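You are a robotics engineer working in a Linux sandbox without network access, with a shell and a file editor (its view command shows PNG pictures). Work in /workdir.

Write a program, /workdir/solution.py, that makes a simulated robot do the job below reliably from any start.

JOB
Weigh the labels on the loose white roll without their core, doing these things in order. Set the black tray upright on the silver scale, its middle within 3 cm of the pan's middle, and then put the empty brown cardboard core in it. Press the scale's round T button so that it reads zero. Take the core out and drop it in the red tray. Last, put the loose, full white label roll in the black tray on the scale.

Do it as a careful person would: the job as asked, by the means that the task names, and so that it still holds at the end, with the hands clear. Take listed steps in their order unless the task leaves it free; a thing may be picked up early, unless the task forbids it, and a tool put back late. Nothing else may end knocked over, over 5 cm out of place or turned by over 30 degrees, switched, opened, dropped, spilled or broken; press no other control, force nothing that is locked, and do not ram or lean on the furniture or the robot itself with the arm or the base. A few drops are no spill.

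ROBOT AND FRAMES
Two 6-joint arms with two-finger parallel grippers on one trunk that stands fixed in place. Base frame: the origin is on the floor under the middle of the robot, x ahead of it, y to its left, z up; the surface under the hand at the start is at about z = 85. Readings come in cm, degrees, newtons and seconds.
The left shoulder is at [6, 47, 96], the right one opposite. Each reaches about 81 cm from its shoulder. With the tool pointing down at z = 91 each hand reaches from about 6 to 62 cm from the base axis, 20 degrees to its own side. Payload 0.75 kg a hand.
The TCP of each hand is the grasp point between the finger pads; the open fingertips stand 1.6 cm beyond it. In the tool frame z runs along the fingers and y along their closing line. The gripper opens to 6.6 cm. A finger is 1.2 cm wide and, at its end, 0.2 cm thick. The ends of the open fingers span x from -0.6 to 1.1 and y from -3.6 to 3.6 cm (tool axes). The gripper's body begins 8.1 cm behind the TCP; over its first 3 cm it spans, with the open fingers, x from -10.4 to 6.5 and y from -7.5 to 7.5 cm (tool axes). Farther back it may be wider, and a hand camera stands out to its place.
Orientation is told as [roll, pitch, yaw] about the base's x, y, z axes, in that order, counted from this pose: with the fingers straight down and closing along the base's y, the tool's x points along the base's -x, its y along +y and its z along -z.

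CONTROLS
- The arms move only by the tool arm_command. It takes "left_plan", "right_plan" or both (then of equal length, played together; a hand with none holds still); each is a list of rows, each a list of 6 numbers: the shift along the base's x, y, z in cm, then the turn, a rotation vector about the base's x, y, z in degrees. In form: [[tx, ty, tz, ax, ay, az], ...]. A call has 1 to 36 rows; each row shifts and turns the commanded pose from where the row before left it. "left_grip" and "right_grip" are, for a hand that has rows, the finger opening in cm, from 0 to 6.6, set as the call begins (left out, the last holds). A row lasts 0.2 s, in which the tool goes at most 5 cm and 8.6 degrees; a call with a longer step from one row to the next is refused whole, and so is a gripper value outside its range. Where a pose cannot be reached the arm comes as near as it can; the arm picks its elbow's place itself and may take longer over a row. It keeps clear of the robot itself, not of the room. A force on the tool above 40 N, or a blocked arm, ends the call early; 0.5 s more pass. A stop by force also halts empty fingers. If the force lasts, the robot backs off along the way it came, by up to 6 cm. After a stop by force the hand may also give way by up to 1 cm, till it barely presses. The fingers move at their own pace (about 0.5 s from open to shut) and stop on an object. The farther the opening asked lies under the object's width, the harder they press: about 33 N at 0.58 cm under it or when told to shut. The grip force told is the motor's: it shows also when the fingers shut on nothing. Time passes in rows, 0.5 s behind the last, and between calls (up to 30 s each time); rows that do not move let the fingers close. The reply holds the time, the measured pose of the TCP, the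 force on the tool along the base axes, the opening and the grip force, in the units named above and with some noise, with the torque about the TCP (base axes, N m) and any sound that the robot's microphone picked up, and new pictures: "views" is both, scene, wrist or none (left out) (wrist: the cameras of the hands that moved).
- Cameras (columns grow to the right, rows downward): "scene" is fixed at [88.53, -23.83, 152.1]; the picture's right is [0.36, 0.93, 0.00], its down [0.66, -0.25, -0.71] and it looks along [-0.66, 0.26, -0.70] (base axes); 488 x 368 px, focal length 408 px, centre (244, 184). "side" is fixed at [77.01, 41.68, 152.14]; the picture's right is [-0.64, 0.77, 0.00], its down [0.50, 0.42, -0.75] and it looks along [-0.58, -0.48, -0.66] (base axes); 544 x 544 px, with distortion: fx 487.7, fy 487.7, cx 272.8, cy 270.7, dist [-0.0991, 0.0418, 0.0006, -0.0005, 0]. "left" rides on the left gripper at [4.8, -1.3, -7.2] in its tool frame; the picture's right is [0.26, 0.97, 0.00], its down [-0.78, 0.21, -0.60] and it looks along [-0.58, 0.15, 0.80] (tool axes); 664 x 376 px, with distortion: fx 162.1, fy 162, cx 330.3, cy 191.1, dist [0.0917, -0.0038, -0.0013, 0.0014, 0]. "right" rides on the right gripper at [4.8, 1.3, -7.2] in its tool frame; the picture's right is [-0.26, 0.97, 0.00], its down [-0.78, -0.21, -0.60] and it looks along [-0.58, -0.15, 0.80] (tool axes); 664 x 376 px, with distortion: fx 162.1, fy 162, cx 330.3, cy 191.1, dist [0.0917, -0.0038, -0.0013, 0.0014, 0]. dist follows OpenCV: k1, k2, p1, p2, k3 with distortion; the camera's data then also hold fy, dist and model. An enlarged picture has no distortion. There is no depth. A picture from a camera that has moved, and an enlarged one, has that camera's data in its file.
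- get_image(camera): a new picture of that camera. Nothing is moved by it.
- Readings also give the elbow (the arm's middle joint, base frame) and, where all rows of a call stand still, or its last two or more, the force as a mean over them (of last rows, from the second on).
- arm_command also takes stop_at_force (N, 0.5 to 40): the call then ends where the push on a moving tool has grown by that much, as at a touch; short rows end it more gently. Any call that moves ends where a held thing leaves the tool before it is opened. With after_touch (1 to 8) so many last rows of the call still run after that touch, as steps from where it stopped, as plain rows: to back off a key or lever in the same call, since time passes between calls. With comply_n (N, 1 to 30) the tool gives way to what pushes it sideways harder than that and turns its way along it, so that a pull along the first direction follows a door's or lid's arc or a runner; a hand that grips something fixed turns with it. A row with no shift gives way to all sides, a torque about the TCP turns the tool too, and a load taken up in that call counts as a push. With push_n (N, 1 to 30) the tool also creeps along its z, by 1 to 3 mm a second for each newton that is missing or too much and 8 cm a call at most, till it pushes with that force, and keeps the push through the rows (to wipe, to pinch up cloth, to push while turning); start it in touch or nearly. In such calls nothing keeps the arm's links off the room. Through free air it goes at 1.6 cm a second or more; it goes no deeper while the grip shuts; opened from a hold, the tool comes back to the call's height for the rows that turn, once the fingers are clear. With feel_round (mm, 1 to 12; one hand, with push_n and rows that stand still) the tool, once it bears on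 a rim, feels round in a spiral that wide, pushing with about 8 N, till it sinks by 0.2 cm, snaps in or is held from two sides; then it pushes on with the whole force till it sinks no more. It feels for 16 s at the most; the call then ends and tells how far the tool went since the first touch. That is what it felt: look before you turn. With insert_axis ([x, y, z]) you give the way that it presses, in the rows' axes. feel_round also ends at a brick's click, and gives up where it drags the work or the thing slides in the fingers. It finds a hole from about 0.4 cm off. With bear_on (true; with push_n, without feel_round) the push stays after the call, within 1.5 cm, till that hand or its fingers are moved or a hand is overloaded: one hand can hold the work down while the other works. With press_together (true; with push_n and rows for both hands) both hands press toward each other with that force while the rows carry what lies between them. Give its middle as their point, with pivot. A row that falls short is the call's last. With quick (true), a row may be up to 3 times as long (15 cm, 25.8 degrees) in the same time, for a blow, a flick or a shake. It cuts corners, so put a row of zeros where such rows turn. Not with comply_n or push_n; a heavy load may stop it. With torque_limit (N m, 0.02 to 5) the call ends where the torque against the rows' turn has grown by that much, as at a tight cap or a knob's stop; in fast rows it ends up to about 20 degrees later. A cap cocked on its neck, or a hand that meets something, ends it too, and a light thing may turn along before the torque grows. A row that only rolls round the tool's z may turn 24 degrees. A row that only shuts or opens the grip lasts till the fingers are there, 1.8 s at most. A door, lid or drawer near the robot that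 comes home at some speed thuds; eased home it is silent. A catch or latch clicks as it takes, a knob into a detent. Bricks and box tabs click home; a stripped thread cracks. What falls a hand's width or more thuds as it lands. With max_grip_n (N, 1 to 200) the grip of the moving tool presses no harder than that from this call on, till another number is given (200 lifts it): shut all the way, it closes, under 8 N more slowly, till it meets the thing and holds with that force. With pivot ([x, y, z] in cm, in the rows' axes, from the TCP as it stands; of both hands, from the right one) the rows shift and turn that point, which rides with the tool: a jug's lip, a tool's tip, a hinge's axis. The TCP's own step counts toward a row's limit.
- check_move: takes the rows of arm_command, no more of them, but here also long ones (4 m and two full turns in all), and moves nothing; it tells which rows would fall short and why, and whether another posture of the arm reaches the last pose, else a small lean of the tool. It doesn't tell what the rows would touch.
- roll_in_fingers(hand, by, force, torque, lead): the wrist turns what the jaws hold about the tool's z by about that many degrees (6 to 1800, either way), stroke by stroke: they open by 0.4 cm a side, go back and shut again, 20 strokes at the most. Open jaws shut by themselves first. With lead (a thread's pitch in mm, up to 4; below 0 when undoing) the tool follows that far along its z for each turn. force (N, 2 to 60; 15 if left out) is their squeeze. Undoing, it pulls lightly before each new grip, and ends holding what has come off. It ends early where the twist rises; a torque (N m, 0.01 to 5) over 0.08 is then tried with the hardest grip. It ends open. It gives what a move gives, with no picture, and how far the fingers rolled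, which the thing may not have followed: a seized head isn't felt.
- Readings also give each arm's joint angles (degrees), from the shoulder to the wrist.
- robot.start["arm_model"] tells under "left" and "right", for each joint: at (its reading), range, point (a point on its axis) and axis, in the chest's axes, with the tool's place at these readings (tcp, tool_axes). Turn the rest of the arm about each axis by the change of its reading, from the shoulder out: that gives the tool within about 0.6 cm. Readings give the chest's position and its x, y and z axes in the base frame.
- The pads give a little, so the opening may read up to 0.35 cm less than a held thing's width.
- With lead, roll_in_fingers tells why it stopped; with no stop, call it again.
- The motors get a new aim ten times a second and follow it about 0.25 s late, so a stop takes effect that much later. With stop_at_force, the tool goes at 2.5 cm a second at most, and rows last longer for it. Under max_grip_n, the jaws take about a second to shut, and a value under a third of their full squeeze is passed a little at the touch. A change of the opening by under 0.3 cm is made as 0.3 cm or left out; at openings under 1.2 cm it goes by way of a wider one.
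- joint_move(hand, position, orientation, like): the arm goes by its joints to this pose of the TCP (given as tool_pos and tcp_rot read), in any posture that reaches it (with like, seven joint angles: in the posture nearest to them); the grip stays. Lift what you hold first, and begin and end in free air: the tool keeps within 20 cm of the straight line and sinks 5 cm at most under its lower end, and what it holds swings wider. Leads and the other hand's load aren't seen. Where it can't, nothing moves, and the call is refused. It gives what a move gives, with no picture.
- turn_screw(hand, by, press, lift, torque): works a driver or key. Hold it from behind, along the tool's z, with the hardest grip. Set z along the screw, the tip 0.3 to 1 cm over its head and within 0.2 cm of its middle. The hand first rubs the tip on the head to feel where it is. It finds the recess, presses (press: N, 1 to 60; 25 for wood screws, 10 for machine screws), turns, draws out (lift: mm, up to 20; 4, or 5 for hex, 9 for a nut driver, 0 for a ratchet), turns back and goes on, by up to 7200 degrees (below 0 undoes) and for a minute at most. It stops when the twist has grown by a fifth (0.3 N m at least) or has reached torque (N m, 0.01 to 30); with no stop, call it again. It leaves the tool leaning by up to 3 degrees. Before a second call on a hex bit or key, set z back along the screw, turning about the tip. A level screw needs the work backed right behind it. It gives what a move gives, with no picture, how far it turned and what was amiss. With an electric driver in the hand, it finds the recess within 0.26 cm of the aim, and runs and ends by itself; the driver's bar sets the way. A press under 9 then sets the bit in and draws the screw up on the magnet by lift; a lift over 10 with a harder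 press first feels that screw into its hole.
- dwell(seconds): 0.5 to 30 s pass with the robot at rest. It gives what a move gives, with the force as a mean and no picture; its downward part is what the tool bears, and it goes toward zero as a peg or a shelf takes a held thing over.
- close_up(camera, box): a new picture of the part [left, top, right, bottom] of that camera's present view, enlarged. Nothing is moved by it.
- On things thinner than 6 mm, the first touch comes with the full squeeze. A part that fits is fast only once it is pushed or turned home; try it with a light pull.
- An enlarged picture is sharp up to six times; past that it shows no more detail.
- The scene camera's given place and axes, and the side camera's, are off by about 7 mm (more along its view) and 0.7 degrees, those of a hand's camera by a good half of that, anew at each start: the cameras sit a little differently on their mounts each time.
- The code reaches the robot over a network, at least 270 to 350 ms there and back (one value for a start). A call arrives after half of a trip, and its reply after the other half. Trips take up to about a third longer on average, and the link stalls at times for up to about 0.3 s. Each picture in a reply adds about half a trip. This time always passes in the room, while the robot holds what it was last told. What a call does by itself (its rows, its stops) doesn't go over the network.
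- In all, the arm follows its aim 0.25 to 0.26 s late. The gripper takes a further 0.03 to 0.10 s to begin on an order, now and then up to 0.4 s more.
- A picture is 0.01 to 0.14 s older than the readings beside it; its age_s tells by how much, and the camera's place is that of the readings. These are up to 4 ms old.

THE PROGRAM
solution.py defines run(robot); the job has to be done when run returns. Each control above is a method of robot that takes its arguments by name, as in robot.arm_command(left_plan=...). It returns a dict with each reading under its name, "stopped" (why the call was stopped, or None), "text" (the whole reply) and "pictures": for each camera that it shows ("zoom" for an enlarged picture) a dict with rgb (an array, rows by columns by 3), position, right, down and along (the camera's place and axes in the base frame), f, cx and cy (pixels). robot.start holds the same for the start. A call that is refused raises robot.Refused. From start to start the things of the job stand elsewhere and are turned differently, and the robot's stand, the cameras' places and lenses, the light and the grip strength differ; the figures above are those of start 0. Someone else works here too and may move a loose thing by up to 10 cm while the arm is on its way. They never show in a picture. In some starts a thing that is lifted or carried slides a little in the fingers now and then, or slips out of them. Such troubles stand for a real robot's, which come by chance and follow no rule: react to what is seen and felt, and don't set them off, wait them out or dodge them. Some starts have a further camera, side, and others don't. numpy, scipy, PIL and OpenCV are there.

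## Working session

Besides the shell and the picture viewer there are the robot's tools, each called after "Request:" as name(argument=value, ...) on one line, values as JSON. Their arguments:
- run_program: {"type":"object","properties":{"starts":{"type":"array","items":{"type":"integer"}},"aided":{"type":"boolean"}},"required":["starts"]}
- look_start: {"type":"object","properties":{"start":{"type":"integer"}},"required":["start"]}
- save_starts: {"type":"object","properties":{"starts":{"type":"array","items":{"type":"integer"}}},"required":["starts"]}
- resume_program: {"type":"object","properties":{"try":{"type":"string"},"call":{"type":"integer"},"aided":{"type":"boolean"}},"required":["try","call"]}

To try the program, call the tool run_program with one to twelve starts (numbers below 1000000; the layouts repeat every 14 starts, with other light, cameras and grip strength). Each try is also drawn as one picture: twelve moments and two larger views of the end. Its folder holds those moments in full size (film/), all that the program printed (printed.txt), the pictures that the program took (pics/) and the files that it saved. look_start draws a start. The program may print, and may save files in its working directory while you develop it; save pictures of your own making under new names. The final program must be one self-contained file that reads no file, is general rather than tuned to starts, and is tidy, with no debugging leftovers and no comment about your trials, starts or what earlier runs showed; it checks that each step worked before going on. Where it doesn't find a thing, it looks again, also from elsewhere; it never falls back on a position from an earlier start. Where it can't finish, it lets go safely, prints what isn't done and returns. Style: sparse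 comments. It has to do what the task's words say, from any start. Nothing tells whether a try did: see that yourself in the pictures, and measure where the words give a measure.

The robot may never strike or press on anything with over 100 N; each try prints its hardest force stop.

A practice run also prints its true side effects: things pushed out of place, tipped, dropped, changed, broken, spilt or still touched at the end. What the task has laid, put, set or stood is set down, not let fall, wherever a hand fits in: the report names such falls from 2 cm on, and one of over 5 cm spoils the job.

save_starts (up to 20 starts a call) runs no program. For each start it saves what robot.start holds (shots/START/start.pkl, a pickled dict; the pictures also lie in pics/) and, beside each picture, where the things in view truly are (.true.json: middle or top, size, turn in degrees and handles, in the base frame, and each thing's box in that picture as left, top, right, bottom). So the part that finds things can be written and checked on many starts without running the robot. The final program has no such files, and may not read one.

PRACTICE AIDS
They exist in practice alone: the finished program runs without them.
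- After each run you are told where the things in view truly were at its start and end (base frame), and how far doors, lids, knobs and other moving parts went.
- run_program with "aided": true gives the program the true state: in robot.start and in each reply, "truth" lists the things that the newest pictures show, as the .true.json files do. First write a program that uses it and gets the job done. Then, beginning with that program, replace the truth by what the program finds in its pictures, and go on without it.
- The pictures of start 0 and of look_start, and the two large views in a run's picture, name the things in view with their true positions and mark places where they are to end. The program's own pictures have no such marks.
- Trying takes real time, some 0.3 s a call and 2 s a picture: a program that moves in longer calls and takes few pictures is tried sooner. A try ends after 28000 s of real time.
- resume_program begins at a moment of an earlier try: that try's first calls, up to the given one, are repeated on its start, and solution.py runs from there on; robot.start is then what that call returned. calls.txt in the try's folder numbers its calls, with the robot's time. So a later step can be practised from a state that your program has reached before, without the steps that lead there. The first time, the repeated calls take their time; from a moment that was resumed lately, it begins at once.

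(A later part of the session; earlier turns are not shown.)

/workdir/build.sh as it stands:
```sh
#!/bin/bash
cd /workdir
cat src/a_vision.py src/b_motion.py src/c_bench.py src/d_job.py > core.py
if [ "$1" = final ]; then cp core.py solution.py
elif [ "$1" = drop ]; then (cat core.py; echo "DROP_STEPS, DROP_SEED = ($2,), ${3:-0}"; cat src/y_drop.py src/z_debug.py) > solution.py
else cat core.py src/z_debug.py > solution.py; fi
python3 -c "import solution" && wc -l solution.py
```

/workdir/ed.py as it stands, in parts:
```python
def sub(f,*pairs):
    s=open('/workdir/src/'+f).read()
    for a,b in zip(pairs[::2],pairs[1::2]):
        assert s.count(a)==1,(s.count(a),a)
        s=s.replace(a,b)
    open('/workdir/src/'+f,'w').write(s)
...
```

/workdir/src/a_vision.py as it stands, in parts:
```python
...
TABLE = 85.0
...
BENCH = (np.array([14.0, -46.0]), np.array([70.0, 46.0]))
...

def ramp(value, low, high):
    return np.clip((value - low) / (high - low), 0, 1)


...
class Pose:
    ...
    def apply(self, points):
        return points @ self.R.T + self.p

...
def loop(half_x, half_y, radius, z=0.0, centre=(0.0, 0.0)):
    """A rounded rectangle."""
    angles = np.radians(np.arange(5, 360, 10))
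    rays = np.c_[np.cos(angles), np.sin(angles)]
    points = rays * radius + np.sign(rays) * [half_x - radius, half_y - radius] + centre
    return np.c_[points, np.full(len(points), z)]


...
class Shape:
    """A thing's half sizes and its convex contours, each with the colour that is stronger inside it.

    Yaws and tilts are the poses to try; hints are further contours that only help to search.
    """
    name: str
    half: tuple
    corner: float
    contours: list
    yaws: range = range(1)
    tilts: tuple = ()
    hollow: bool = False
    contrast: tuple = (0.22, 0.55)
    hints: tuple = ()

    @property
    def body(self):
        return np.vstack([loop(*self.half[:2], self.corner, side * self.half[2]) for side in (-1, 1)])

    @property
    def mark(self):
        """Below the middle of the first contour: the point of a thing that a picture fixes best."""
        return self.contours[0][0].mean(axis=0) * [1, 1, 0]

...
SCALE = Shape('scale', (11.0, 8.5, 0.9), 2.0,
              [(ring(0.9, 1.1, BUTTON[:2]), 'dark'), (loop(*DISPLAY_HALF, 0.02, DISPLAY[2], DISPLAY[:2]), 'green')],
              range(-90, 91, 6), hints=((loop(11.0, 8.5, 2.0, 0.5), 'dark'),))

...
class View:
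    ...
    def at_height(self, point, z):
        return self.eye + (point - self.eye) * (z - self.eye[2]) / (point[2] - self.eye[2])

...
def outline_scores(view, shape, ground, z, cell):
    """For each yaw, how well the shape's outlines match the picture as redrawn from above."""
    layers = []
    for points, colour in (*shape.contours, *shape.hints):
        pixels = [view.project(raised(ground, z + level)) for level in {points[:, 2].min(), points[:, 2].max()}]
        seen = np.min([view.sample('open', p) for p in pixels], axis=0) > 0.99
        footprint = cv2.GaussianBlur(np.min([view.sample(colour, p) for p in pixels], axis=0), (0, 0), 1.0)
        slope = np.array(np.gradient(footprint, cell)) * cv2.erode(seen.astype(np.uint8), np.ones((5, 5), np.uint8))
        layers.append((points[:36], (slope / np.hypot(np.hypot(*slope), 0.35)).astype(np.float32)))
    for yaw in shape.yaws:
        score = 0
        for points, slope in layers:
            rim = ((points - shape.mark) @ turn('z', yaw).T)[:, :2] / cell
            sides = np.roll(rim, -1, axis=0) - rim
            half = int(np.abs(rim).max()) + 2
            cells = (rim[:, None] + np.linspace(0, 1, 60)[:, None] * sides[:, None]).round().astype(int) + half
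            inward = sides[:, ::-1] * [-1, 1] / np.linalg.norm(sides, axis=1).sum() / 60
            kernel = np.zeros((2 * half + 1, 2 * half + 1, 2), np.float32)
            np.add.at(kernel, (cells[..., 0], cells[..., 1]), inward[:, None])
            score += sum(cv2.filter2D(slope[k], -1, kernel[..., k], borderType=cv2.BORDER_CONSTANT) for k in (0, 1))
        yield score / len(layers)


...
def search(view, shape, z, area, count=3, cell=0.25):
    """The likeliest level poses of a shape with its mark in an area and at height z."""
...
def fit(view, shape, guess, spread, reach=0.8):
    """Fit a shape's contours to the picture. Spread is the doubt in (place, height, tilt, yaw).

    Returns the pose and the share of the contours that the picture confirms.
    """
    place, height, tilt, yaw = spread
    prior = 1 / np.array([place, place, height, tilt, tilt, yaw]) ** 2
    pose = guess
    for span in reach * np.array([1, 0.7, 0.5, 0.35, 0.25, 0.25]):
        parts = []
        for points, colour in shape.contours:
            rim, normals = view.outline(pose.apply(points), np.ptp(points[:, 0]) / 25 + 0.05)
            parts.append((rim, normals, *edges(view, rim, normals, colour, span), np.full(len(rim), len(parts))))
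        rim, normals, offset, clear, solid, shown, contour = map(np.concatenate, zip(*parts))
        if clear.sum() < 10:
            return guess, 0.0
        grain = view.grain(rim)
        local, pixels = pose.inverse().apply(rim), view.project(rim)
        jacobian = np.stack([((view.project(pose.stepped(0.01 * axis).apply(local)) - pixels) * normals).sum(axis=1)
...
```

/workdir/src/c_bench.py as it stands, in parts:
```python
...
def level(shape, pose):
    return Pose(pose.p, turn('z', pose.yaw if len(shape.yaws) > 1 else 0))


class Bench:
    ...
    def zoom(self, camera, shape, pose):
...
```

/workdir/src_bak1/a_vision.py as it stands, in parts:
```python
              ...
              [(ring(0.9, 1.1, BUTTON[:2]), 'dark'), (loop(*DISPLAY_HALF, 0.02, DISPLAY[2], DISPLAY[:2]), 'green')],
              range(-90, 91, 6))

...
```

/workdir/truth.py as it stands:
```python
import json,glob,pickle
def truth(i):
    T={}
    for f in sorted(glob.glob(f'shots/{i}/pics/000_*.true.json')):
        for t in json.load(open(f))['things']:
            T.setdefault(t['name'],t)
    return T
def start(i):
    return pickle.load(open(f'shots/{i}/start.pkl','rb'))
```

```bash
cd /workdir && cat src/b_motion.py src/c_bench.py
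```

```text
# Arms

LINK, WRIST = 30.3, 20.0
STILL = np.zeros(6)
DOWN = np.diag([-1.0, 1.0, -1.0])
PINCH = np.array([0.24, 0.0, 0.6])
TIP = np.array([0.5, 0.0, 1.6])
HAND_BODY = np.array([[6.5, y, -8.1] for y in (-3, 0, 3)] + [[2, y, -8.1] for y in (-7.5, 7.5)])


class Trouble(Exception):
    """A step did not go as planned; the hand has to withdraw and look again."""


def aimed(azimuth, lean):
    """Tool axes with the fingers pointing down and, by the lean, forward along the azimuth."""
    return turn('yz', [-lean, azimuth]) @ DOWN


def above(tool, rise):
    """The pose from which the tool comes down to this one, a little behind it."""
    return tool.shifted(rise * (UP - 0.8 * tool.R[:, 2] * [1, 1, 0]))


class Arm:
    """An arm and its camera. Moves lead the big joints by their sag and by the play that friction leaves in them."""

    def __init__(self, robot, name):
        self.robot, self.name, self.state = robot, name, robot.start
        self.shoulder = np.add(robot.start['arm_model'][name]['point'][1], robot.start['chest position'])
        self.side = np.sign(self.shoulder[1])
        self.slack = np.zeros(3)
        self.mount, self.white = np.zeros(3), None

    @property
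    def pose(self):
        return Pose(np.array(self.state[f'{self.name}_tool_pos']),
                    turn('xyz', self.state[f'{self.name}_tcp_rot']) @ DOWN)

    @property
    def gap(self):
        return self.state[f'{self.name}_finger_gap']

    def posture(self, tool):
        """The waist, shoulder and elbow angles for a tool pose, and the wrist's distance from the shoulder."""
        wrist = tool.p - WRIST * tool.R[:, 2] - self.shoulder
        span = np.linalg.norm(wrist)
        rise, fold = np.degrees([np.arcsin(wrist[2] / span), np.arccos(min(1.0, span / 2 / LINK))])
        return np.array([bearing(wrist), rise + fold, -2 * fold]), span

    def strain(self, tool):
        """A cost that grows toward full stretch, a straight or sharply bent wrist and a hand turned aside."""
        (waist, upper, elbow), span = self.posture(tool)
        bend = np.degrees(np.arccos(turn('yz', [-upper - elbow, waist])[:, 0] @ tool.R[:, 2]))
        if span > 2 * LINK - 0.5 or bend > 100:
            return np.inf
        azimuth = bearing(tool.R[:, 2])
        excess = [(span - 57) / 1.5, (22 - bend) / 7, (abs(azimuth) - 50) / 30, abs(wrap(azimuth - waist)) / 70]
        return np.sum(np.maximum(excess, 0) ** 2)

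    def lead(self, tool, looseness):
        (waist, upper, _), _ = self.posture(tool)
        across = heading(waist - 90)
        elbow = self.shoulder + LINK * turn('yz', [-upper, waist])[:, 0]
        twists = [np.r_[np.radians(np.cross(axis, tool.p - point)), axis]
                  for axis, point in ((UP, self.shoulder), (across, self.shoulder), (across, elbow))]
        reach = apart(tool.p, self.shoulder)
        play, sag = np.array([0.12, 0.125 + 0.0185 * reach, 0.42]), np.array([0, 0.022 * reach, 0])
        return (looseness * play * self.slack + sag) @ twists

    def send(self, rows, **options):
        for first in range(0, len(rows), 36):
            plan = np.array(rows[first:first + 36]).tolist()
            self.state = self.robot.arm_command(**{f'{self.name}_plan': plan}, **options)
            if self.state['stopped']:
                raise Trouble(self.state['stopped'])

    def move(self, *stops, pace=2.5, looseness=1.0):
        """Go straight from stop to stop, at so many centimetres a row."""
        tool, rows = self.pose, []
        for stop in stops:
            step = tool.step_to(stop)
            count = int(max(np.linalg.norm(step[:3]) / pace, np.linalg.norm(step[3:]) / 5)) + 1
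            for _ in range(count):
                row, after = step / count - self.lead(tool, looseness), tool.stepped(step / count)
                self.slack = np.clip(self.slack + (self.posture(after)[0] - self.posture(tool)[0]) / 0.15, -1, 1)
                tool = after
                row += self.lead(tool, looseness)
                parts = int(max(np.linalg.norm(row[:3]) / 4.8, np.linalg.norm(row[3:]) / 8.4)) + 1
                rows += [row / parts] * parts
        self.send(rows)

    def settle(self, tool, tolerance=0.25, pace=1.2):
        """Go to a pose and correct by the readings; ease off after an overshoot, and where the hand bears down."""
        before, looseness = np.full(3, 100.0), 1.0
        for _ in range(6):
            miss, twist = np.split(self.pose.step_to(tool), 2)
            if np.linalg.norm(miss) < tolerance and np.linalg.norm(twist) < 2:
                return
            if miss[2] < 0 and self.state[f'{self.name}_force'][2] > 14:
                self.move(self.pose.shifted(-miss[2] * UP), pace=pace)
                break
            if miss @ before < -0.7 * before @ before:
                looseness *= 0.7
            before = miss
            self.move(tool, pace=pace, looseness=looseness)
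        if np.linalg.norm(self.pose.p - tool.p) > tolerance + 0.5:
            raise Trouble(f'the {self.name} hand did not get where it was sent')

    def grip(self, opening, force=200):
        self.send([STILL] * (3 if opening else 7), **{f'{self.name}_grip': min(opening, 6.6)}, max_grip_n=force)

    def picture(self):
        self.send([STILL], views='wrist')
        return self.state['pictures'][self.name]

    def view(self):
        view = View(self.picture(), self.white, self.pose.R @ self.mount)
        for side in (-1, 1):
            view.hide(self.pose.apply(finger(side, self.gap, 8)), 3)
        return view

    def calibrate(self):
        """Find how the camera sits on its mount, from the open fingertips in its picture."""
        view, tool = View(self.picture()), self.pose
        tips = Shape('fingertips', (), 0, [(finger(side, self.gap, 2.3), 'dark') for side in (-1, 1)])
        rim, normals = map(np.vstack, zip(*(view.outline(tool.apply(points), 0.25) for points, _ in tips.contours)))
        shifts = np.mgrid[-1.6:1.7:0.2, -1.6:1.7:0.2, -1.8:1.9:0.3].reshape(3, -1).T
        pixels = view.project(rim + shifts[:, None])
        contrast = np.clip(view.sample('dark', pixels - 2 * normals) - view.sample('dark', pixels + 2 * normals), -1, 1)
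        seen, share = fit(view, tips, tool.shifted(shifts[contrast.mean(axis=1).argmax()]), (1, 1, 0.2, 0.2), 0.4)
        self.mount, self.white = (tool.p - seen.p) @ tool.R, view.white
        return share > 0.55

    def park(self):
        """Lift the hand clear and take it out of the fixed cameras' way."""
        if self.pose.p[2] < TABLE + 12:
            self.move(above(self.pose, 3), pace=1.0)
            self.move(above(self.pose, 8))
        rest = Pose(np.array([24, 33 * self.side, TABLE + 19]), aimed(-20 * self.side, 5))
        if apart(self.pose.p, rest.p) > 2:
            self.move(rest, pace=3.5)


# Keeping track of the things

LEVEL = (2, 0.05, 0.3, 10)
FREE = (2, 0.8, 5, 10)


def level(shape, pose):
    return Pose(pose.p, turn('z', pose.yaw if len(shape.yaws) > 1 else 0))


class Bench:
    """Where the things are, as the first fixed camera sees them; a hand reaches them at that place plus offset."""

    def __init__(self, robot, arms):
        self.robot, self.arms = robot, arms
        self.things, self.views, self.shifts = {}, {}, {}
        self.origins, self.first_views = {}, {}
        self.offset, self.misses = np.zeros(3), []
        self.cameras = [camera for camera in ('scene', 'side') if camera in robot.start['pictures']]

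    def view(self, camera):
        if camera not in self.views:
            picture = self.robot.get_image(camera=camera)['pictures'][camera]
            self.views[camera] = View(picture, shift=self.shifts.get(camera, 0.0))
            self.first_views.setdefault(camera, self.views[camera])
        return self.views[camera]

    def zoom(self, camera, shape, pose):
        view, points = self.view(camera), pose.apply(np.vstack([points for points, _ in shape.contours]))
        pixels = view.project(points)
        margin = 2.5 * view.grain(points).mean()
        low, high = (np.clip(p, 0, view.size).astype(int) for p in (pixels.min(0) - margin, pixels.max(0) + margin))
        if np.any(high - low < 12):
            return view
        reply = self.robot.close_up(camera=camera, box=np.r_[low, high].tolist())
        return View(reply['pictures']['zoom'], view.white, self.shifts.get(camera, 0.0))

    def register(self):
        """Correct the fixed cameras' places by the red tray, whose size gives their height, or else by the scale."""
        for shape, doubt in ((BIN, 5), (SCALE, 0.05)):
            for camera in self.cameras:
                view, height = self.view(camera), TABLE + shape.half[2]
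                for _, guess in search(view, shape, height, BENCH, 1):
                    seen, share = fit(self.zoom(camera, shape, guess), shape, guess, (5, doubt, 0.5, 10))
                    if share > 0.7:
                        self.things.setdefault(shape, level(shape, Pose(view.at_height(seen.p, height), seen.R)))
                        self.shifts.setdefault(camera, self.things[shape].p - seen.p)

    def floors(self, shape):
        """What a thing may stand on, from the top down, with the height of that surface."""
        bases = {CORE: (TRAY, SCALE, BIN), ROLL: (TRAY, SCALE, BIN), TRAY: (SCALE,)}.get(shape, ())
        return [(base, self.things[base].p[2] + (TRAY_FLOOR - base.half[2] if base.hollow else base.half[2]))
                for base in bases if base in self.things]

    def floor(self, shape, point):
        return next((z for base, z in self.floors(shape) if base.beyond(self.things[base], point) < 0), TABLE)

    def rest(self, view, shape, pose):
        """Slide a sighting along its line of sight till it stands on something. It can lean only across an edge."""
        body = shape.body @ pose.R.T
        foot = body[body[:, 2] < body[:, 2].min() + 1e-6].mean(axis=0)
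        for z in [z for _, z in self.floors(shape)] + [TABLE]:
            point = view.at_height(pose.p, z - foot[2])
            if self.floor(shape, point + foot) >= z:
                break
        on_edge = len({self.floor(shape, point + 1.1 * corner) for corner in body}) > 1
        if 0.1 < pose.tilt < (5 if on_edge else 70):
            return self.rest(view, shape, level(shape, pose))
        return Pose(point, pose.R)

    def candidates(self, view, shape):
        lookalike = self.things.get(ROLL) if shape is CORE else None
        for score, guess in search(view, shape, TABLE + shape.half[2], BENCH, 4):
            guess = self.rest(view, shape, guess)
            if score > 0.3 and (lookalike is None or apart(guess.p, lookalike.p) > 2.5):
                yield guess

    def sighting(self, view, shape, pose, share):
        """The pose at rest and the trust in it, which is less where a hand has looked in vain."""
        pose = self.rest(view, shape, pose)
        misses = sum(missed is shape and apart(point, pose.p) < 2 for missed, point in self.misses)
        return pose, share * 0.8 ** min(misses, 3)

    def plausible(self, camera, shape, pose):
        """A thing can be far from its first place only where the picture has since gained its colour."""
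        view, (points, colour) = self.view(camera), shape.contours[-1]
        gain = (view.maps[colour] - self.first_views[camera].maps[colour])[view.silhouette(pose.apply(points))]
        return apart(self.origins.get(shape, pose).p, pose.p) < 2 * shape.half[0] or gain.sum() > 0.2 * gain.size

    def sightings(self, shape):
        known = self.things.get(shape, False)
        for camera in self.cameras:
            view = self.view(camera)
            for guess in sorted(self.candidates(view, shape), key=lambda new: known and apart(new.p, known.p) > 2):
                pose, share = self.sighting(view, shape, *match(self.zoom(camera, shape, guess), shape, guess, LEVEL))
                yield pose, share if self.plausible(camera, shape, pose) else share / 2

    def unmoved(self, shape):
        known = self.things.get(shape)
        for camera in self.cameras if known else ():
            pose, share = fit(self.view(camera), shape, known, LEVEL, 0.5)
            if share > 0.5 and apart(pose.p, known.p) < 0.4 and abs(known.step_to(pose)[5]) < 4:
                return True
        return False

    def find(self, shape, least=0.42):
        """Bring a thing's place up to date by the fixed cameras; False if they do not show it."""
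        if self.unmoved(shape):
            return True
        found, best = None, least
        for pose, share in self.sightings(shape):
            found, best = best_of([(found, best), (pose, share)])
            if best > 0.7:
                break
        if found:
            self.things[shape] = found
        return found is not None

    def hunt(self, shape):
        """Look for a thing with the hands' cameras, from several places."""
        for arm in self.arms:
            for x, y in ((30, 24), (38, 22), (34, 6), (40, 8)):
                arm.move(Pose(np.array([x, y * arm.side, TABLE + 19]), aimed(-10 * arm.side, 10)))
                view = arm.view()
                view.eye = view.eye - self.offset
                for guess in self.candidates(view, shape):
                    pose, share = self.sighting(view, shape, *match(view, shape, guess, (3, 1.5, 5, 10), 1.0))
                    if share > 0.6:
                        self.things[shape] = pose
                        arm.park()
                        return True
            arm.park()
        return False

    def survey(self, *shapes):
        self.views.clear()
        for shape in shapes:
            if not (self.find(shape) or self.hunt(shape)):
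                raise Trouble(f'the {shape.name} was not found')
            self.origins.setdefault(shape, self.things[shape])

    def moved(self, shape):
        """How far from its last place the fixed cameras now clearly show a thing."""
        before = self.things[shape]
        self.views.clear()
        self.find(shape, 0.6)
        return apart(self.things[shape].p, before.p)

    def forget(self, shape):
        self.misses.append((shape, self.things.pop(shape).p))

    def spot(self, view, shape, expected, doubt):
        """A thing's pose in a hand's picture, or None unless it lies within doubt of where it is expected."""
        fits, mark = [match(view, shape, expected, FREE)], expected.apply(shape.mark)
        if fits[0][1] < 0.65 and doubt > 2:
            for _, guess in search(view, shape, mark[2], (mark[:2] - doubt, mark[:2] + doubt)):
                fits.append(match(view, shape, expected.shifted(guess.apply(shape.mark) - mark), FREE, 1.0))
        near = [(pose, share) for pose, share in fits if apart(pose.apply(shape.mark), mark) < doubt]
        # Glare can wash out one of two contours.
        seen, _ = best_of([(None, 0.5 if len(shape.contours) == 1 else 0.4), *near])
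        return seen and self.grounded(view, shape, seen)

    def grounded(self, view, shape, seen):
        """One picture tells distance poorly, so meet the height at which the thing should stand halfway."""
        mark = seen.apply(shape.mark)
        height = mark[2] + np.clip((self.things[shape].p[2] - mark[2]) / 2, -0.25, 0.5)
        return seen.shifted(view.at_height(mark, height) - mark)

    def holds(self, container, shape):
        thing = self.things[shape]
        beyond = container.beyond(self.things[container], thing.p)
        return beyond < 0 if shape is CORE else beyond < 0.5 - shape.half[0] and thing.tilt < 10

    def crowding(self, points, but=None):
        """A cost for points that come near the known things."""
        gaps = [shape.distance(pose, points).min() for shape, pose in self.things.items() if shape is not but]
        return np.sum(np.maximum(1.3 - np.array(gaps), 0) ** 2) * 4

    def headroom(self, shape, point):
        """The height at which a carried thing's middle safely passes this point."""
        radius = np.hypot(*np.subtract(shape.half[:2], shape.corner)) + shape.corner
        tops = [pose.p[2] + other.half[2] - 0.5 * max(0, other.beyond(pose, point) - radius - 1.5)
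                for other, pose in self.things.items() if other is not shape]
        return max(TABLE + 1, *tops) + 2 + shape.half[2]

    def display(self):
        """What the fixed cameras make of the display: zero, not zero or None."""
        for camera in self.cameras:
            scale = self.things[SCALE]
            near = self.zoom(camera, SCALE, scale)
            zero = shows_zero(near, fit(near, SCALE, scale, LEVEL, 1.0)[0])
            if zero is not None:
                return zero
        return None
```

```bash
cd /workdir && cat src/d_job.py; cat ed.py; cat t21.py; cat rep.py
```

```text
# The job

Grip = namedtuple('Grip', 'width opening force height')
GRIPS = {TRAY: Grip(WALL, 3.0, 200, 1.85), CORE: Grip(2.78, 4.5, 10, 2.05), ROLL: Grip(4.8, 6.6, 20, 2.0)}
PORCH = np.array([-13.0, 0.0, 0.0])
TRAY_MIDDLE = UP * (TRAY_FLOOR - TRAY.half[2])
STEPS = ['set the black tray on the scale', 'put the core in the black tray', 'zero the scale',
         'drop the core in the red tray', 'put the label roll in the black tray']
ATTEMPTS = 20


def grasps(shape):
    """Tool poses in a thing's frame, with their cost: trays are pinched by a wall, round things across."""
    for lean in (21, 28, 35, 42, 48):
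        for azimuth in range(0, 360, 90) if shape.hollow else range(-90, 91, 15):
            for side in (-1, 1) if shape.hollow else (0,):
                axes = aimed(azimuth, lean)
                pinch = side * heading(azimuth + 90) * np.subtract(shape.half, WALL / 2)
                pinch[2] = GRIPS[shape].height - shape.half[2]
                long_wall = shape.hollow and azimuth % 180 == 0
                yield Pose(pinch - axes @ PINCH, axes), ((lean - 21) / 18) ** 2 + 1.5 * long_wall


def as_gripped(shape, pose):
    """Round things are taken as if they stood level; with the others the hand follows the tilt."""
    return level(shape, pose) if shape in (CORE, ROLL) else pose


def hand_points(opening):
    return np.vstack([finger(side, opening, length) for side in (-1, 1) for length in (1.2, 2.4)] + [HAND_BODY])


class Job:
    def __init__(self, robot):
        self.arms = [Arm(robot, name) for name in ('right', 'left')]
        self.bench = Bench(robot, self.arms)
        self.arm, self.load = self.arms[0], None
        self.tried, self.presses, self.tared = [], 0, False
        self.ready, self.step = False, 0

    def prepare(self):
        for arm in self.arms:
            arm.park()
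            for x, y, azimuth in ((30, 38, 30), (30, 20, 0), (28, 10, -20)):
                if arm.calibrate():
                    break
                arm.move(Pose(np.array([x, y * arm.side, TABLE + 17]), aimed(azimuth * arm.side, 0)))
            arm.park()
        self.bench.register()
        self.ready = True

    def effort(self, arm, tool):
        """The cost of a tool pose at the bench; it is higher where the same hand has tried the same before."""
        steps = [tool.step_to(pose) for used, pose in self.tried if used is arm and apart(tool.p, pose.p) < 2]
        tries = sum(1.2 if np.linalg.norm(step[3:]) < 20 else 0.4 for step in steps)
        return arm.strain(tool.shifted(self.bench.offset + 2 * UP)) + apart(tool.p, arm.shoulder) / 20 + tries

    def plan(self, shape, goal):
        """The arm, the grasp and the turn on the way that suit both ends best."""
        thing, grip = self.bench.things[shape], GRIPS[shape]
        taking, leaving = hand_points(grip.opening), hand_points(grip.width + 1)
        between = np.linspace(*(finger(side, grip.opening, 0)[0] for side in (-1, 1)), 20)
        lift = self.bench.offset + UP * (self.bench.headroom(shape, goal) - goal[2])
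        best, choice = np.inf, None
        for arm in self.arms:
            for grasp, cost in grasps(shape):
                tool = as_gripped(shape, thing) @ grasp
                askew = np.sin(2 * np.arcsin(0.999 * tool.R[:, 1] @ thing.R[:, 2]))
                cost += self.effort(arm, tool) + 2 * askew ** 2
                if cost >= best:
                    continue
                cost += self.bench.crowding(tool.apply(taking), shape)
                cost += 3 * self.bench.crowding(tool.apply(between), shape)
                for azimuth in range(-80, 81, 10):
                    twist = azimuth - bearing(tool.R[:, 2])
                    end = Pose(goal, turn('z', twist) @ level(shape, thing).R) @ grasp
                    total = cost + arm.strain(end.shifted(lift)) + (twist / 90) ** 2
                    if total < best:
                        total += self.bench.crowding(end.apply(leaving), shape)
                    if total < best:
                        best, choice = total, (arm, grasp, twist)
        if choice is None:
            raise Trouble(f'no hand can bring the {shape.name} to its place')
        return choice

    def home_in(self, shape, tool, rises):
        """Bring the tool down, look by look, toward a pose in a thing's frame; returns the thing as last seen."""
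        arm, bench = self.arm, self.bench
        known = bench.things[shape]
        self.tried.append((arm, as_gripped(shape, known) @ tool))
        seen = known.shifted(bench.offset)
        arm.move(above(as_gripped(shape, seen) @ tool, 13))
        for rise, doubt in zip((6.5, 3.2, *rises), (5, 3, 1.5, 1)):
            seen = bench.spot(arm.view(), shape, Pose(seen.p, known.R) if shape is CORE else seen, doubt)
            if seen is None:
                bench.forget(shape)
                raise Trouble(f'the {shape.name} is not where it was expected')
            if rise == rises[0] and bench.moved(shape) > 3:
                raise Trouble(f'the {shape.name} has been moved')
            arm.settle(above(as_gripped(shape, seen) @ tool, rise), 0.25 + 0.08 * rise)
        offset = seen.apply(shape.mark) - bench.things[shape].apply(shape.mark)
        # Only a thing that stands level on the expected surface tells how hand and camera differ.
        if known.tilt < 1 and offset[2] < bench.offset[2] + 1.4:
            bench.offset = offset
        return seen

    def holding(self):
        width = GRIPS[self.load[0]].width
        return 0.75 * width - 0.1 < self.arm.gap < width + 1.1

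    def check_hold(self):
        if not self.holding():
            raise Trouble(f'the {self.load[0].name} is not in the fingers')

    def pick(self, shape, grasp):
        """Grip a thing; returns the pose in which it is to be carried."""
        arm, grip = self.arm, GRIPS[shape]
        arm.grip(grip.opening)
        seen = self.home_in(shape, grasp, (3, 0))
        seen = as_gripped(shape, self.bench.spot(arm.view(), shape, seen, 0.8) or seen)
        arm.settle(seen @ grasp)
        self.load = (shape, seen.inverse() @ arm.pose)
        arm.grip(0, grip.force)
        self.check_hold()
        return (seen if seen.tilt < 7 else level(shape, seen)).shifted(-self.bench.offset)

    def route(self, shape, start, goal, twist):
        """Low over the other things, and on or off the scale by its front, where nothing stands."""
        scale, stops = self.bench.things[SCALE], [start.p, goal]
        if SCALE.beyond(scale, start.p) * SCALE.beyond(scale, goal) < 0:
            stops.insert(1, scale.apply(PORCH))
        arc = np.cumsum([0] + [apart(a, b) for a, b in zip(stops, stops[1:])])
        for part in np.linspace(0, 1, int(arc[-1] / 2) + 2):
            point = np.array([np.interp(part * arc[-1], arc, c) for c in np.transpose(stops)])
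            point[2] = self.bench.headroom(shape, point)
            yield Pose(point, turn('z', twist * ramp(part, 0.2, 0.7)) @ start.R)

    def carry(self, start, goal, twist):
        """Take the load to above the goal; returns its pose there."""
        arm, (shape, grasp) = self.arm, self.load
        stops = list(self.route(shape, start, goal, twist))
        path = [stop.shifted(self.bench.offset) @ grasp for stop in stops]
        arm.settle(path[0], 0.5)
        self.check_hold()
        arm.move(*path[1:], pace=2.2)
        arm.settle(path[-1], 0.5)
        self.check_hold()
        return stops[-1]

    def bring(self, shape, container, place):
        """Fetch a thing; returns the tool pose that puts its foot at a place in the container's frame."""
        bench, place = self.bench, place + UP * shape.half[2]
        self.arm, grasp, twist = self.plan(shape, bench.things[container].apply(place))
        held = self.pick(shape, grasp)
        arm, (_, grasp) = self.arm, self.load
        for _ in range(3):
            held, twist = self.carry(held, bench.things[container].apply(place), twist), 0
            if bench.moved(container) < 1.5:
                break
        else:
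            raise Trouble(f'the {container.name} keeps moving')
        expected = bench.things[container].shifted(bench.offset)
        goal = expected.apply(place)
        if container.hollow:
            view = arm.view()
            view.hide((arm.pose @ grasp.inverse()).apply(cylinder(shape.half[0], shape.half[2])), 3)
            seen = level(container, bench.spot(view, container, expected, 1.8) or expected)
            goal[:2] = (goal + seen.apply(place))[:2] / 2
        return Pose(goal, held.R) @ grasp

    def release(self, wider):
        self.load = None
        self.arm.grip(self.arm.gap + wider)

    def set_down(self, tool):
        arm, tool = self.arm, tool.shifted(-0.2 * UP)
        arm.move(tool, pace=0.7)
        if arm.pose.p[2] > tool.p[2] + 0.3:
            arm.move(tool, pace=0.5)
        self.release(2.0 if self.load[0].hollow else 1.0)

    def put(self, shape, container, place):
        tool = self.bring(shape, container, place)
        self.arm.settle(tool.shifted(2.6 * UP), 0.3)
        self.check_hold()
        self.set_down(tool)

    def discard(self):
        """Lower the core inside the red tray's rim, edge it toward the emptiest corner and let it fall there."""
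        view, tray = self.bench.view(self.bench.cameras[0]), self.bench.things[BIN]

        def room(corner):
            floor = tray.apply(corner * [3.6, 2.1, 0] + ring(1.3, 0))
            return view.sample('red', view.project(floor)[None]).mean() + apart(floor[0], view.eye) / 40

        corner = max((np.array([x, y, 0]) for x in (-1, 1) for y in (-1, 1)), key=room)
        tool = self.bring(CORE, BIN, corner * [2.95, 1.5, 0] + 0.75 * UP)
        self.arm.settle(tool.shifted(1.3 * UP), 0.3)
        self.check_hold()
        self.arm.move(tool, tool.shifted(0.6 * self.bench.things[BIN].R @ corner), pace=0.4)
        self.release(1.6)

    def tare(self):
        scale = self.bench.things[SCALE]
        tools = [Pose(BUTTON - aimed(azimuth, lean) @ TIP, aimed(azimuth, lean))
                 for azimuth in range(-60, 61, 15) for lean in (15, 20, 28)]

        def cost(choice):
            tool = scale @ choice[1]
            return self.effort(choice[0], tool) + tool.tilt / 15 + self.bench.crowding(tool.apply(HAND_BODY))

        self.arm, tool = min(((arm, tool) for arm in self.arms for tool in tools), key=cost)
        self.arm.grip(0)
        self.home_in(SCALE, tool, (2, 0.7))
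        self.presses += 1
        self.arm.send([STILL] * 8, push_n=min(2 + 3 * self.presses, 12))

    def withdraw(self):
        """Set down whatever is still held, and park the hands."""
        arm = self.arm
        if self.load and self.holding():
            shape, grasp = self.load
            foot = (arm.pose @ grasp.inverse()).p - self.bench.offset - UP * shape.half[2]
            self.set_down(arm.pose.shifted(UP * (self.bench.floor(shape, foot) - foot[2])))
        elif self.load:
            self.release(0.6)
        for arm in self.arms:
            arm.park()

    def progress(self):
        """The number of steps that the pictures show to be done."""
        bench = self.bench
        bench.survey(BIN, SCALE, TRAY, ROLL, CORE)
        if apart(bench.things[TRAY].p, bench.things[SCALE].apply(PAN)) > 2.2:
            return 0
        if not self.tared:
            if not bench.holds(TRAY, CORE):
                return 1
            zero = self.presses and bench.display()
            self.tared = self.presses > 1 if zero is None else zero
            if not self.tared:
                return 2
        if not bench.holds(BIN, CORE):
            return 3
        return 5 if bench.holds(TRAY, ROLL) else 4

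    def advance(self):
        """Clear the hands away, look, and take the first step that is not done yet."""
        self.withdraw()
        if not self.ready:
            self.prepare()
        self.step = self.progress()
        actions = [lambda: self.put(TRAY, SCALE, PAN), lambda: self.put(CORE, TRAY, TRAY_MIDDLE), self.tare,
                   self.discard, lambda: self.put(ROLL, TRAY, TRAY_MIDDLE)]
        if self.step < len(STEPS):
            print('Next:', STEPS[self.step])
            actions[self.step]()


def run(robot):
    job = Job(robot)
    for action in [job.advance] * ATTEMPTS + [job.withdraw] * 2:
        try:
            action()
        except (Trouble, robot.Refused) as trouble:
            print('Trouble:', trouble)
        if job.step == len(STEPS):
            print('Done: the scale shows the weight of the labels without their core.')
            return
    print('Not done:', '; '.join(STEPS[job.step:]))
def sub(f,*pairs):
    s=open('/workdir/src/'+f).read()
    for a,b in zip(pairs[::2],pairs[1::2]):
        assert s.count(a)==1,(s.count(a),a)
        s=s.replace(a,b)
    open('/workdir/src/'+f,'w').write(s)
def between(f,a,b,new):
    s=open('/workdir/src/'+f).read(); i=s.index(a); j=s.index(b,i) if b else len(s)
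    open('/workdir/src/'+f,'w').write(s[:i]+new+s[j:])
from an import *
from truth import *
from multiprocessing import Pool
N={TRAY:'weighing tray',BIN:'reject tray',CORE:'empty label core',ROLL:'spare label roll',SCALE:'parts scale'}
def one(a):
    i,target=a; s=start(i); T=truth(i); o=[]
    for cam in('scene','side'):
        p=dict(s['pictures'][cam]); v=View(p)
        if target: p['rgb']=np.clip(p['rgb']*(target/v.white.mean()),0,255).astype(np.uint8); v=View(p)
        for k,(sh,n) in enumerate(N.items()):
            c=np.array(T[n]['centre']); C=search(v,sh,TABLE+sh.half[2],BENCH,4)
            r=[j for j,(sc,g) in enumerate(C) if apart(g.p,c)<4]
            o.append((i,cam=='side',k,r[0] if r else 9,C[r[0]][0] if r else 0,max([sc for j,(sc,g) in enumerate(C) if apart(g.p,c)>=4],default=0)))
    return o
if __name__=='__main__':
    with Pool(2) as P:
        for t in map(int,sys.argv[1].split(',')):
            R=np.array(sum(P.map(one,[(i,t) for i in range(60)]),[]),float)
            for k,sh in enumerate(N):
                print(t,sh.name,*[f"| {['scene','side'][c]} rank>0 {R[m&(R[:,3]>0)&(R[:,3]<9),0].astype(int).tolist()[:6]} lost {R[m&(R[:,3]==9),0].astype(int).tolist()[:6]} true {np.percentile(R[m,4],[5,50])} false {np.percentile(R[m,5],[50,100])}" for c in (0,1) for m in [(R[:,1]==c)&(R[:,2]==k)]])
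"""compact report of a batch of aided runs"""
from an import *
for d in sorted(glob.glob(f'runs/{sys.argv[1]}_*/log.pkl')):
    L=pickle.load(open(d,'rb')); R=[f for f in L if 'T' in f and f['kind']!='fit']
    T0,T1=R[0]['T'],R[-1]['T']; c=lambda T,n:np.array(T[n]['centre'])
    pan=c(T1,'parts scale')+[1.8,0,0]
    fz=max(f[h+'_force'][2] for f in R for h in('left','right') if h+'_force' in f)
    print(d[9:-8],'tray',round(apart(c(T1,'weighing tray'),pan),1),'roll',round(apart(c(T1,'spare label roll'),c(T1,'weighing tray')),1),'bin moved',round(apart(c(T1,'reject tray'),c(T0,'reject tray')),1),'core',c(T1,'empty label core')-c(T1,'reject tray'),'fz',fz)
```

```bash
cd /workdir && cp -r src src_bak2 && python3 - <<'E'
from ed import *
sub('a_vision.py',
"""    Yaws and tilts are the poses to try; hints are further contours that only help to search.
""","""    Yaws and tilts are the poses to try; contrast is the range over which it starts to stand out by its colour.
""",
"    hints: tuple = ()\n","",
"range(-90, 91, 6), hints=((loop(11.0, 8.5, 2.0, 0.5), 'dark'),))","range(-90, 91, 6))",
"for points, colour in (*shape.contours, *shape.hints):","for points, colour in shape.contours:",
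"""def ramp(value, low, high):""","""def square(point, half):
    return point[:2] - half, point[:2] + half


def ramp(value, low, high):""")
sub('c_bench.py',
"""            for camera in self.cameras:
                view, height = self.view(camera), TABLE + shape.half[2]
                for _, guess in search(view, shape, height, BENCH, 1):
                    seen, share = fit(self.zoom(camera, shape, guess), shape, guess, (5, doubt, 0.5, 10))
                    if share > 0.7:
                        self.things.setdefault(shape, level(shape, Pose(view.at_height(seen.p, height), seen.R)))
                        self.shifts.setdefault(camera, self.things[shape].p - seen.p)
""","""            self.views.clear()
            for camera in self.cameras:
                view, height = self.view(camera), TABLE + shape.half[2]
                area = square(self.things[shape].apply(shape.mark), 5) if shape in self.things else BENCH
                for _, guess in search(view, shape, height, area):
                    seen, share = fit(self.zoom(camera, shape, guess), shape, guess, (5, doubt, 0.5, 10))
                    if share > 0.7:
                        self.things.setdefault(shape, level(shape, Pose(view.at_height(seen.p, height), seen.R)))
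                        self.shifts.setdefault(camera, self.things[shape].p - seen.p)
                        break
        self.cameras = [camera for camera in self.cameras if camera in self.shifts] or self.cameras[:1]
""",
"TABLE + shape.half[2], BENCH, 4):","TABLE + shape.half[2], BENCH, 8 if shape is SCALE else 4):",
"(mark[:2] - doubt, mark[:2] + doubt))","square(mark, doubt))")
E
./build.sh; cat src/z_debug.py | head -70; cat src/y_drop.py
```

```text
1056 solution.py


# ---- development logger ----
import pickle as _pk, sys as _sys, time as _time, traceback as _tb, os as _os
_LOG, _T, _CL = [], {}, [0.0]
_NAMES = {'black tray': 'weighing tray', 'red tray': 'reject tray', 'core': 'empty label core', 'label roll': 'spare label roll', 'scale': 'parts scale'}
np.set_printoptions(precision=2, suppress=True, linewidth=200)
def _stack():
    f, o = _sys._getframe(2), []
    while f and f.f_code.co_name != '_core_run':
        if f.f_globals is globals() and f.f_code.co_name not in ('send', '<lambda>', 'run', 'call', '<genexpr>', 'advance', '<listcomp>'): o.append(f.f_code.co_name)
        f = f.f_back
    return '/'.join(o[::-1])
def _keep(r):
    for t in r.get('truth', []) or []: _T[t['name']] = t
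    _CL[0] = r.get('clock', _CL[0])
    d = {k: v for k, v in r.items() if k not in ('pictures', 'truth')}
    d['pictures'] = {c: dict(p, rgb=cv2.imencode('.jpg', p['rgb'], [cv2.IMWRITE_JPEG_QUALITY, 96, cv2.IMWRITE_JPEG_SAMPLING_FACTOR, cv2.IMWRITE_JPEG_SAMPLING_FACTOR_444])[1]) for c, p in (r.get('pictures') or {}).items()}
    d['T'] = {n: _T[n] for n in _NAMES.values() if n in _T}
    return d
class _Proxy:
    def __init__(s, r):
        s._r = r; s.start = r.start; s.Refused = r.Refused; s.n = 0
        _LOG.append(dict(_keep(r.start), kind='start', tag='start', n=0))
    def __getattr__(s, name):
        def call(**k):
            tag = _stack(); s.n += 1
            r = getattr(s._r, name)(**k)
            for c, p in (r.get('pictures') or {}).items(): p['_id'] = (len(_LOG), c)
            _LOG.append(dict(_keep(r), kind=name, tag=tag, args=k, n=s.n))
            return r
        return call
_vi = View.__init__
def _view_init(self, picture, white=None, shift=0.0):
    _vi(self, picture, white, shift); self._id = picture.get('_id')
View.__init__ = _view_init
_fit = fit
def fit(view, shape, guess, spread, reach=0.8):
    p, s = _fit(view, shape, guess, spread, reach)
    _LOG.append(dict(kind='fit', tag=_stack(), shape=shape.name, guess=(guess.p, guess.R), pose=(p.p, p.R), share=s, pic=view._id, eye=view.eye, white=view.white, spread=spread, reach=reach,
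                     open=np.packbits(view.maps['open'] > 0.5), T=_T.get(_NAMES.get(shape.name)), clock=_CL[0]))
    return p, s
_mv = Arm.move
def _move(self, *stops, pace=2.5, looseness=1.0):
    a, s0 = self.pose, self.slack.copy()
    try: _mv(self, *stops, pace=pace, looseness=looseness)
    finally: _LOG.append(dict(kind='moved', tag=_stack(), arm=self.name, a=(a.p, a.R), goal=(stops[-1].p, stops[-1].R), b=(self.pose.p, self.pose.R), slack=(s0, self.slack.copy()), pace=pace, clock=_CL[0]))
Arm.move = _move
_pl = Job.plan
def _plan(self, shape, goal):
    c = _pl(self, shape, goal); t = as_gripped(shape, self.bench.things[shape]) @ c[1]
    print('  plan', shape.name, c[0].name, 'az %.0f lean %.0f twist %.0f' % (bearing(t.R[:, 2]), t.tilt, c[2]), 'tilt %.0f' % self.bench.things[shape].tilt, 'off', self.bench.offset, 't', _CL[0])
    return c
Job.plan = _plan
_core_run = run
def run(robot):
    t0 = _time.process_time()
    try: _core_run(_Proxy(robot))
    except Exception: print(_tb.format_exc()[-500:])
    finally:
        print('cpu %.0f clock %.0f calls %d' % (_time.process_time() - t0, _CL[0], sum('args' in r for r in _LOG)))
        _pk.dump(_LOG, open('log.pkl', 'wb'))


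# ---- development only: forced drops ----
_rng, _dropped, _carry = [None], set(), Job.carry
def _drop_carry(self, start, goal, twist):
    arm, (shape, grasp) = self.arm, self.load
    if _rng[0] is None: _rng[0] = np.random.default_rng(int(abs(arm.robot.start['pictures']['scene']['position'][0]) * 1000) + DROP_SEED)
    key = (shape.name, self.step)
    if key in _dropped or self.step not in DROP_STEPS: return _carry(self, start, goal, twist)
    _dropped.add(key); rng = _rng[0]; B = self.bench.things
    stops = list(self.route(shape, start, goal, twist))
    fine = [Pose(a.p + (b.p - a.p) * k, a.R) for a, b in zip(stops, stops[1:]) for k in np.arange(0, 1, 0.1)]
    edge, want = {0: [(SCALE, rng.uniform(0.3, 3.5))], 1: [(SCALE, rng.uniform(-0.3, 1)), (TRAY, rng.uniform(-1.2, 1))],
                  3: [(SCALE, rng.uniform(-0.3, 1)), (TRAY, rng.uniform(-1.2, 1)), (BIN, rng.uniform(-0.5, 1))],
                  4: [(SCALE, rng.uniform(0, 1.8)), (TRAY, rng.uniform(-2.2, -0.3)), (TRAY, rng.uniform(-2, 1.8))]}[self.step][rng.integers(6) % {0: 1, 1: 2, 3: 3, 4: 3}[self.step]]
    k = int(np.argmin([abs(edge.beyond(B[edge], s.p) - want) for s in fine]))
    path = [s.shifted(self.bench.offset) @ grasp for s in stops[:k // 10 + 1] + [fine[k]]]
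    arm.settle(path[0], 0.5); arm.move(*path[1:], pace=2.2); arm.settle(path[-1], 0.4)
    self.release(1.2)
    print('  FORCED DROP', shape.name, edge.name, '%.1f' % want, 't', _CL[0])
    raise Trouble('forced drop')
Job.carry = _drop_carry
```

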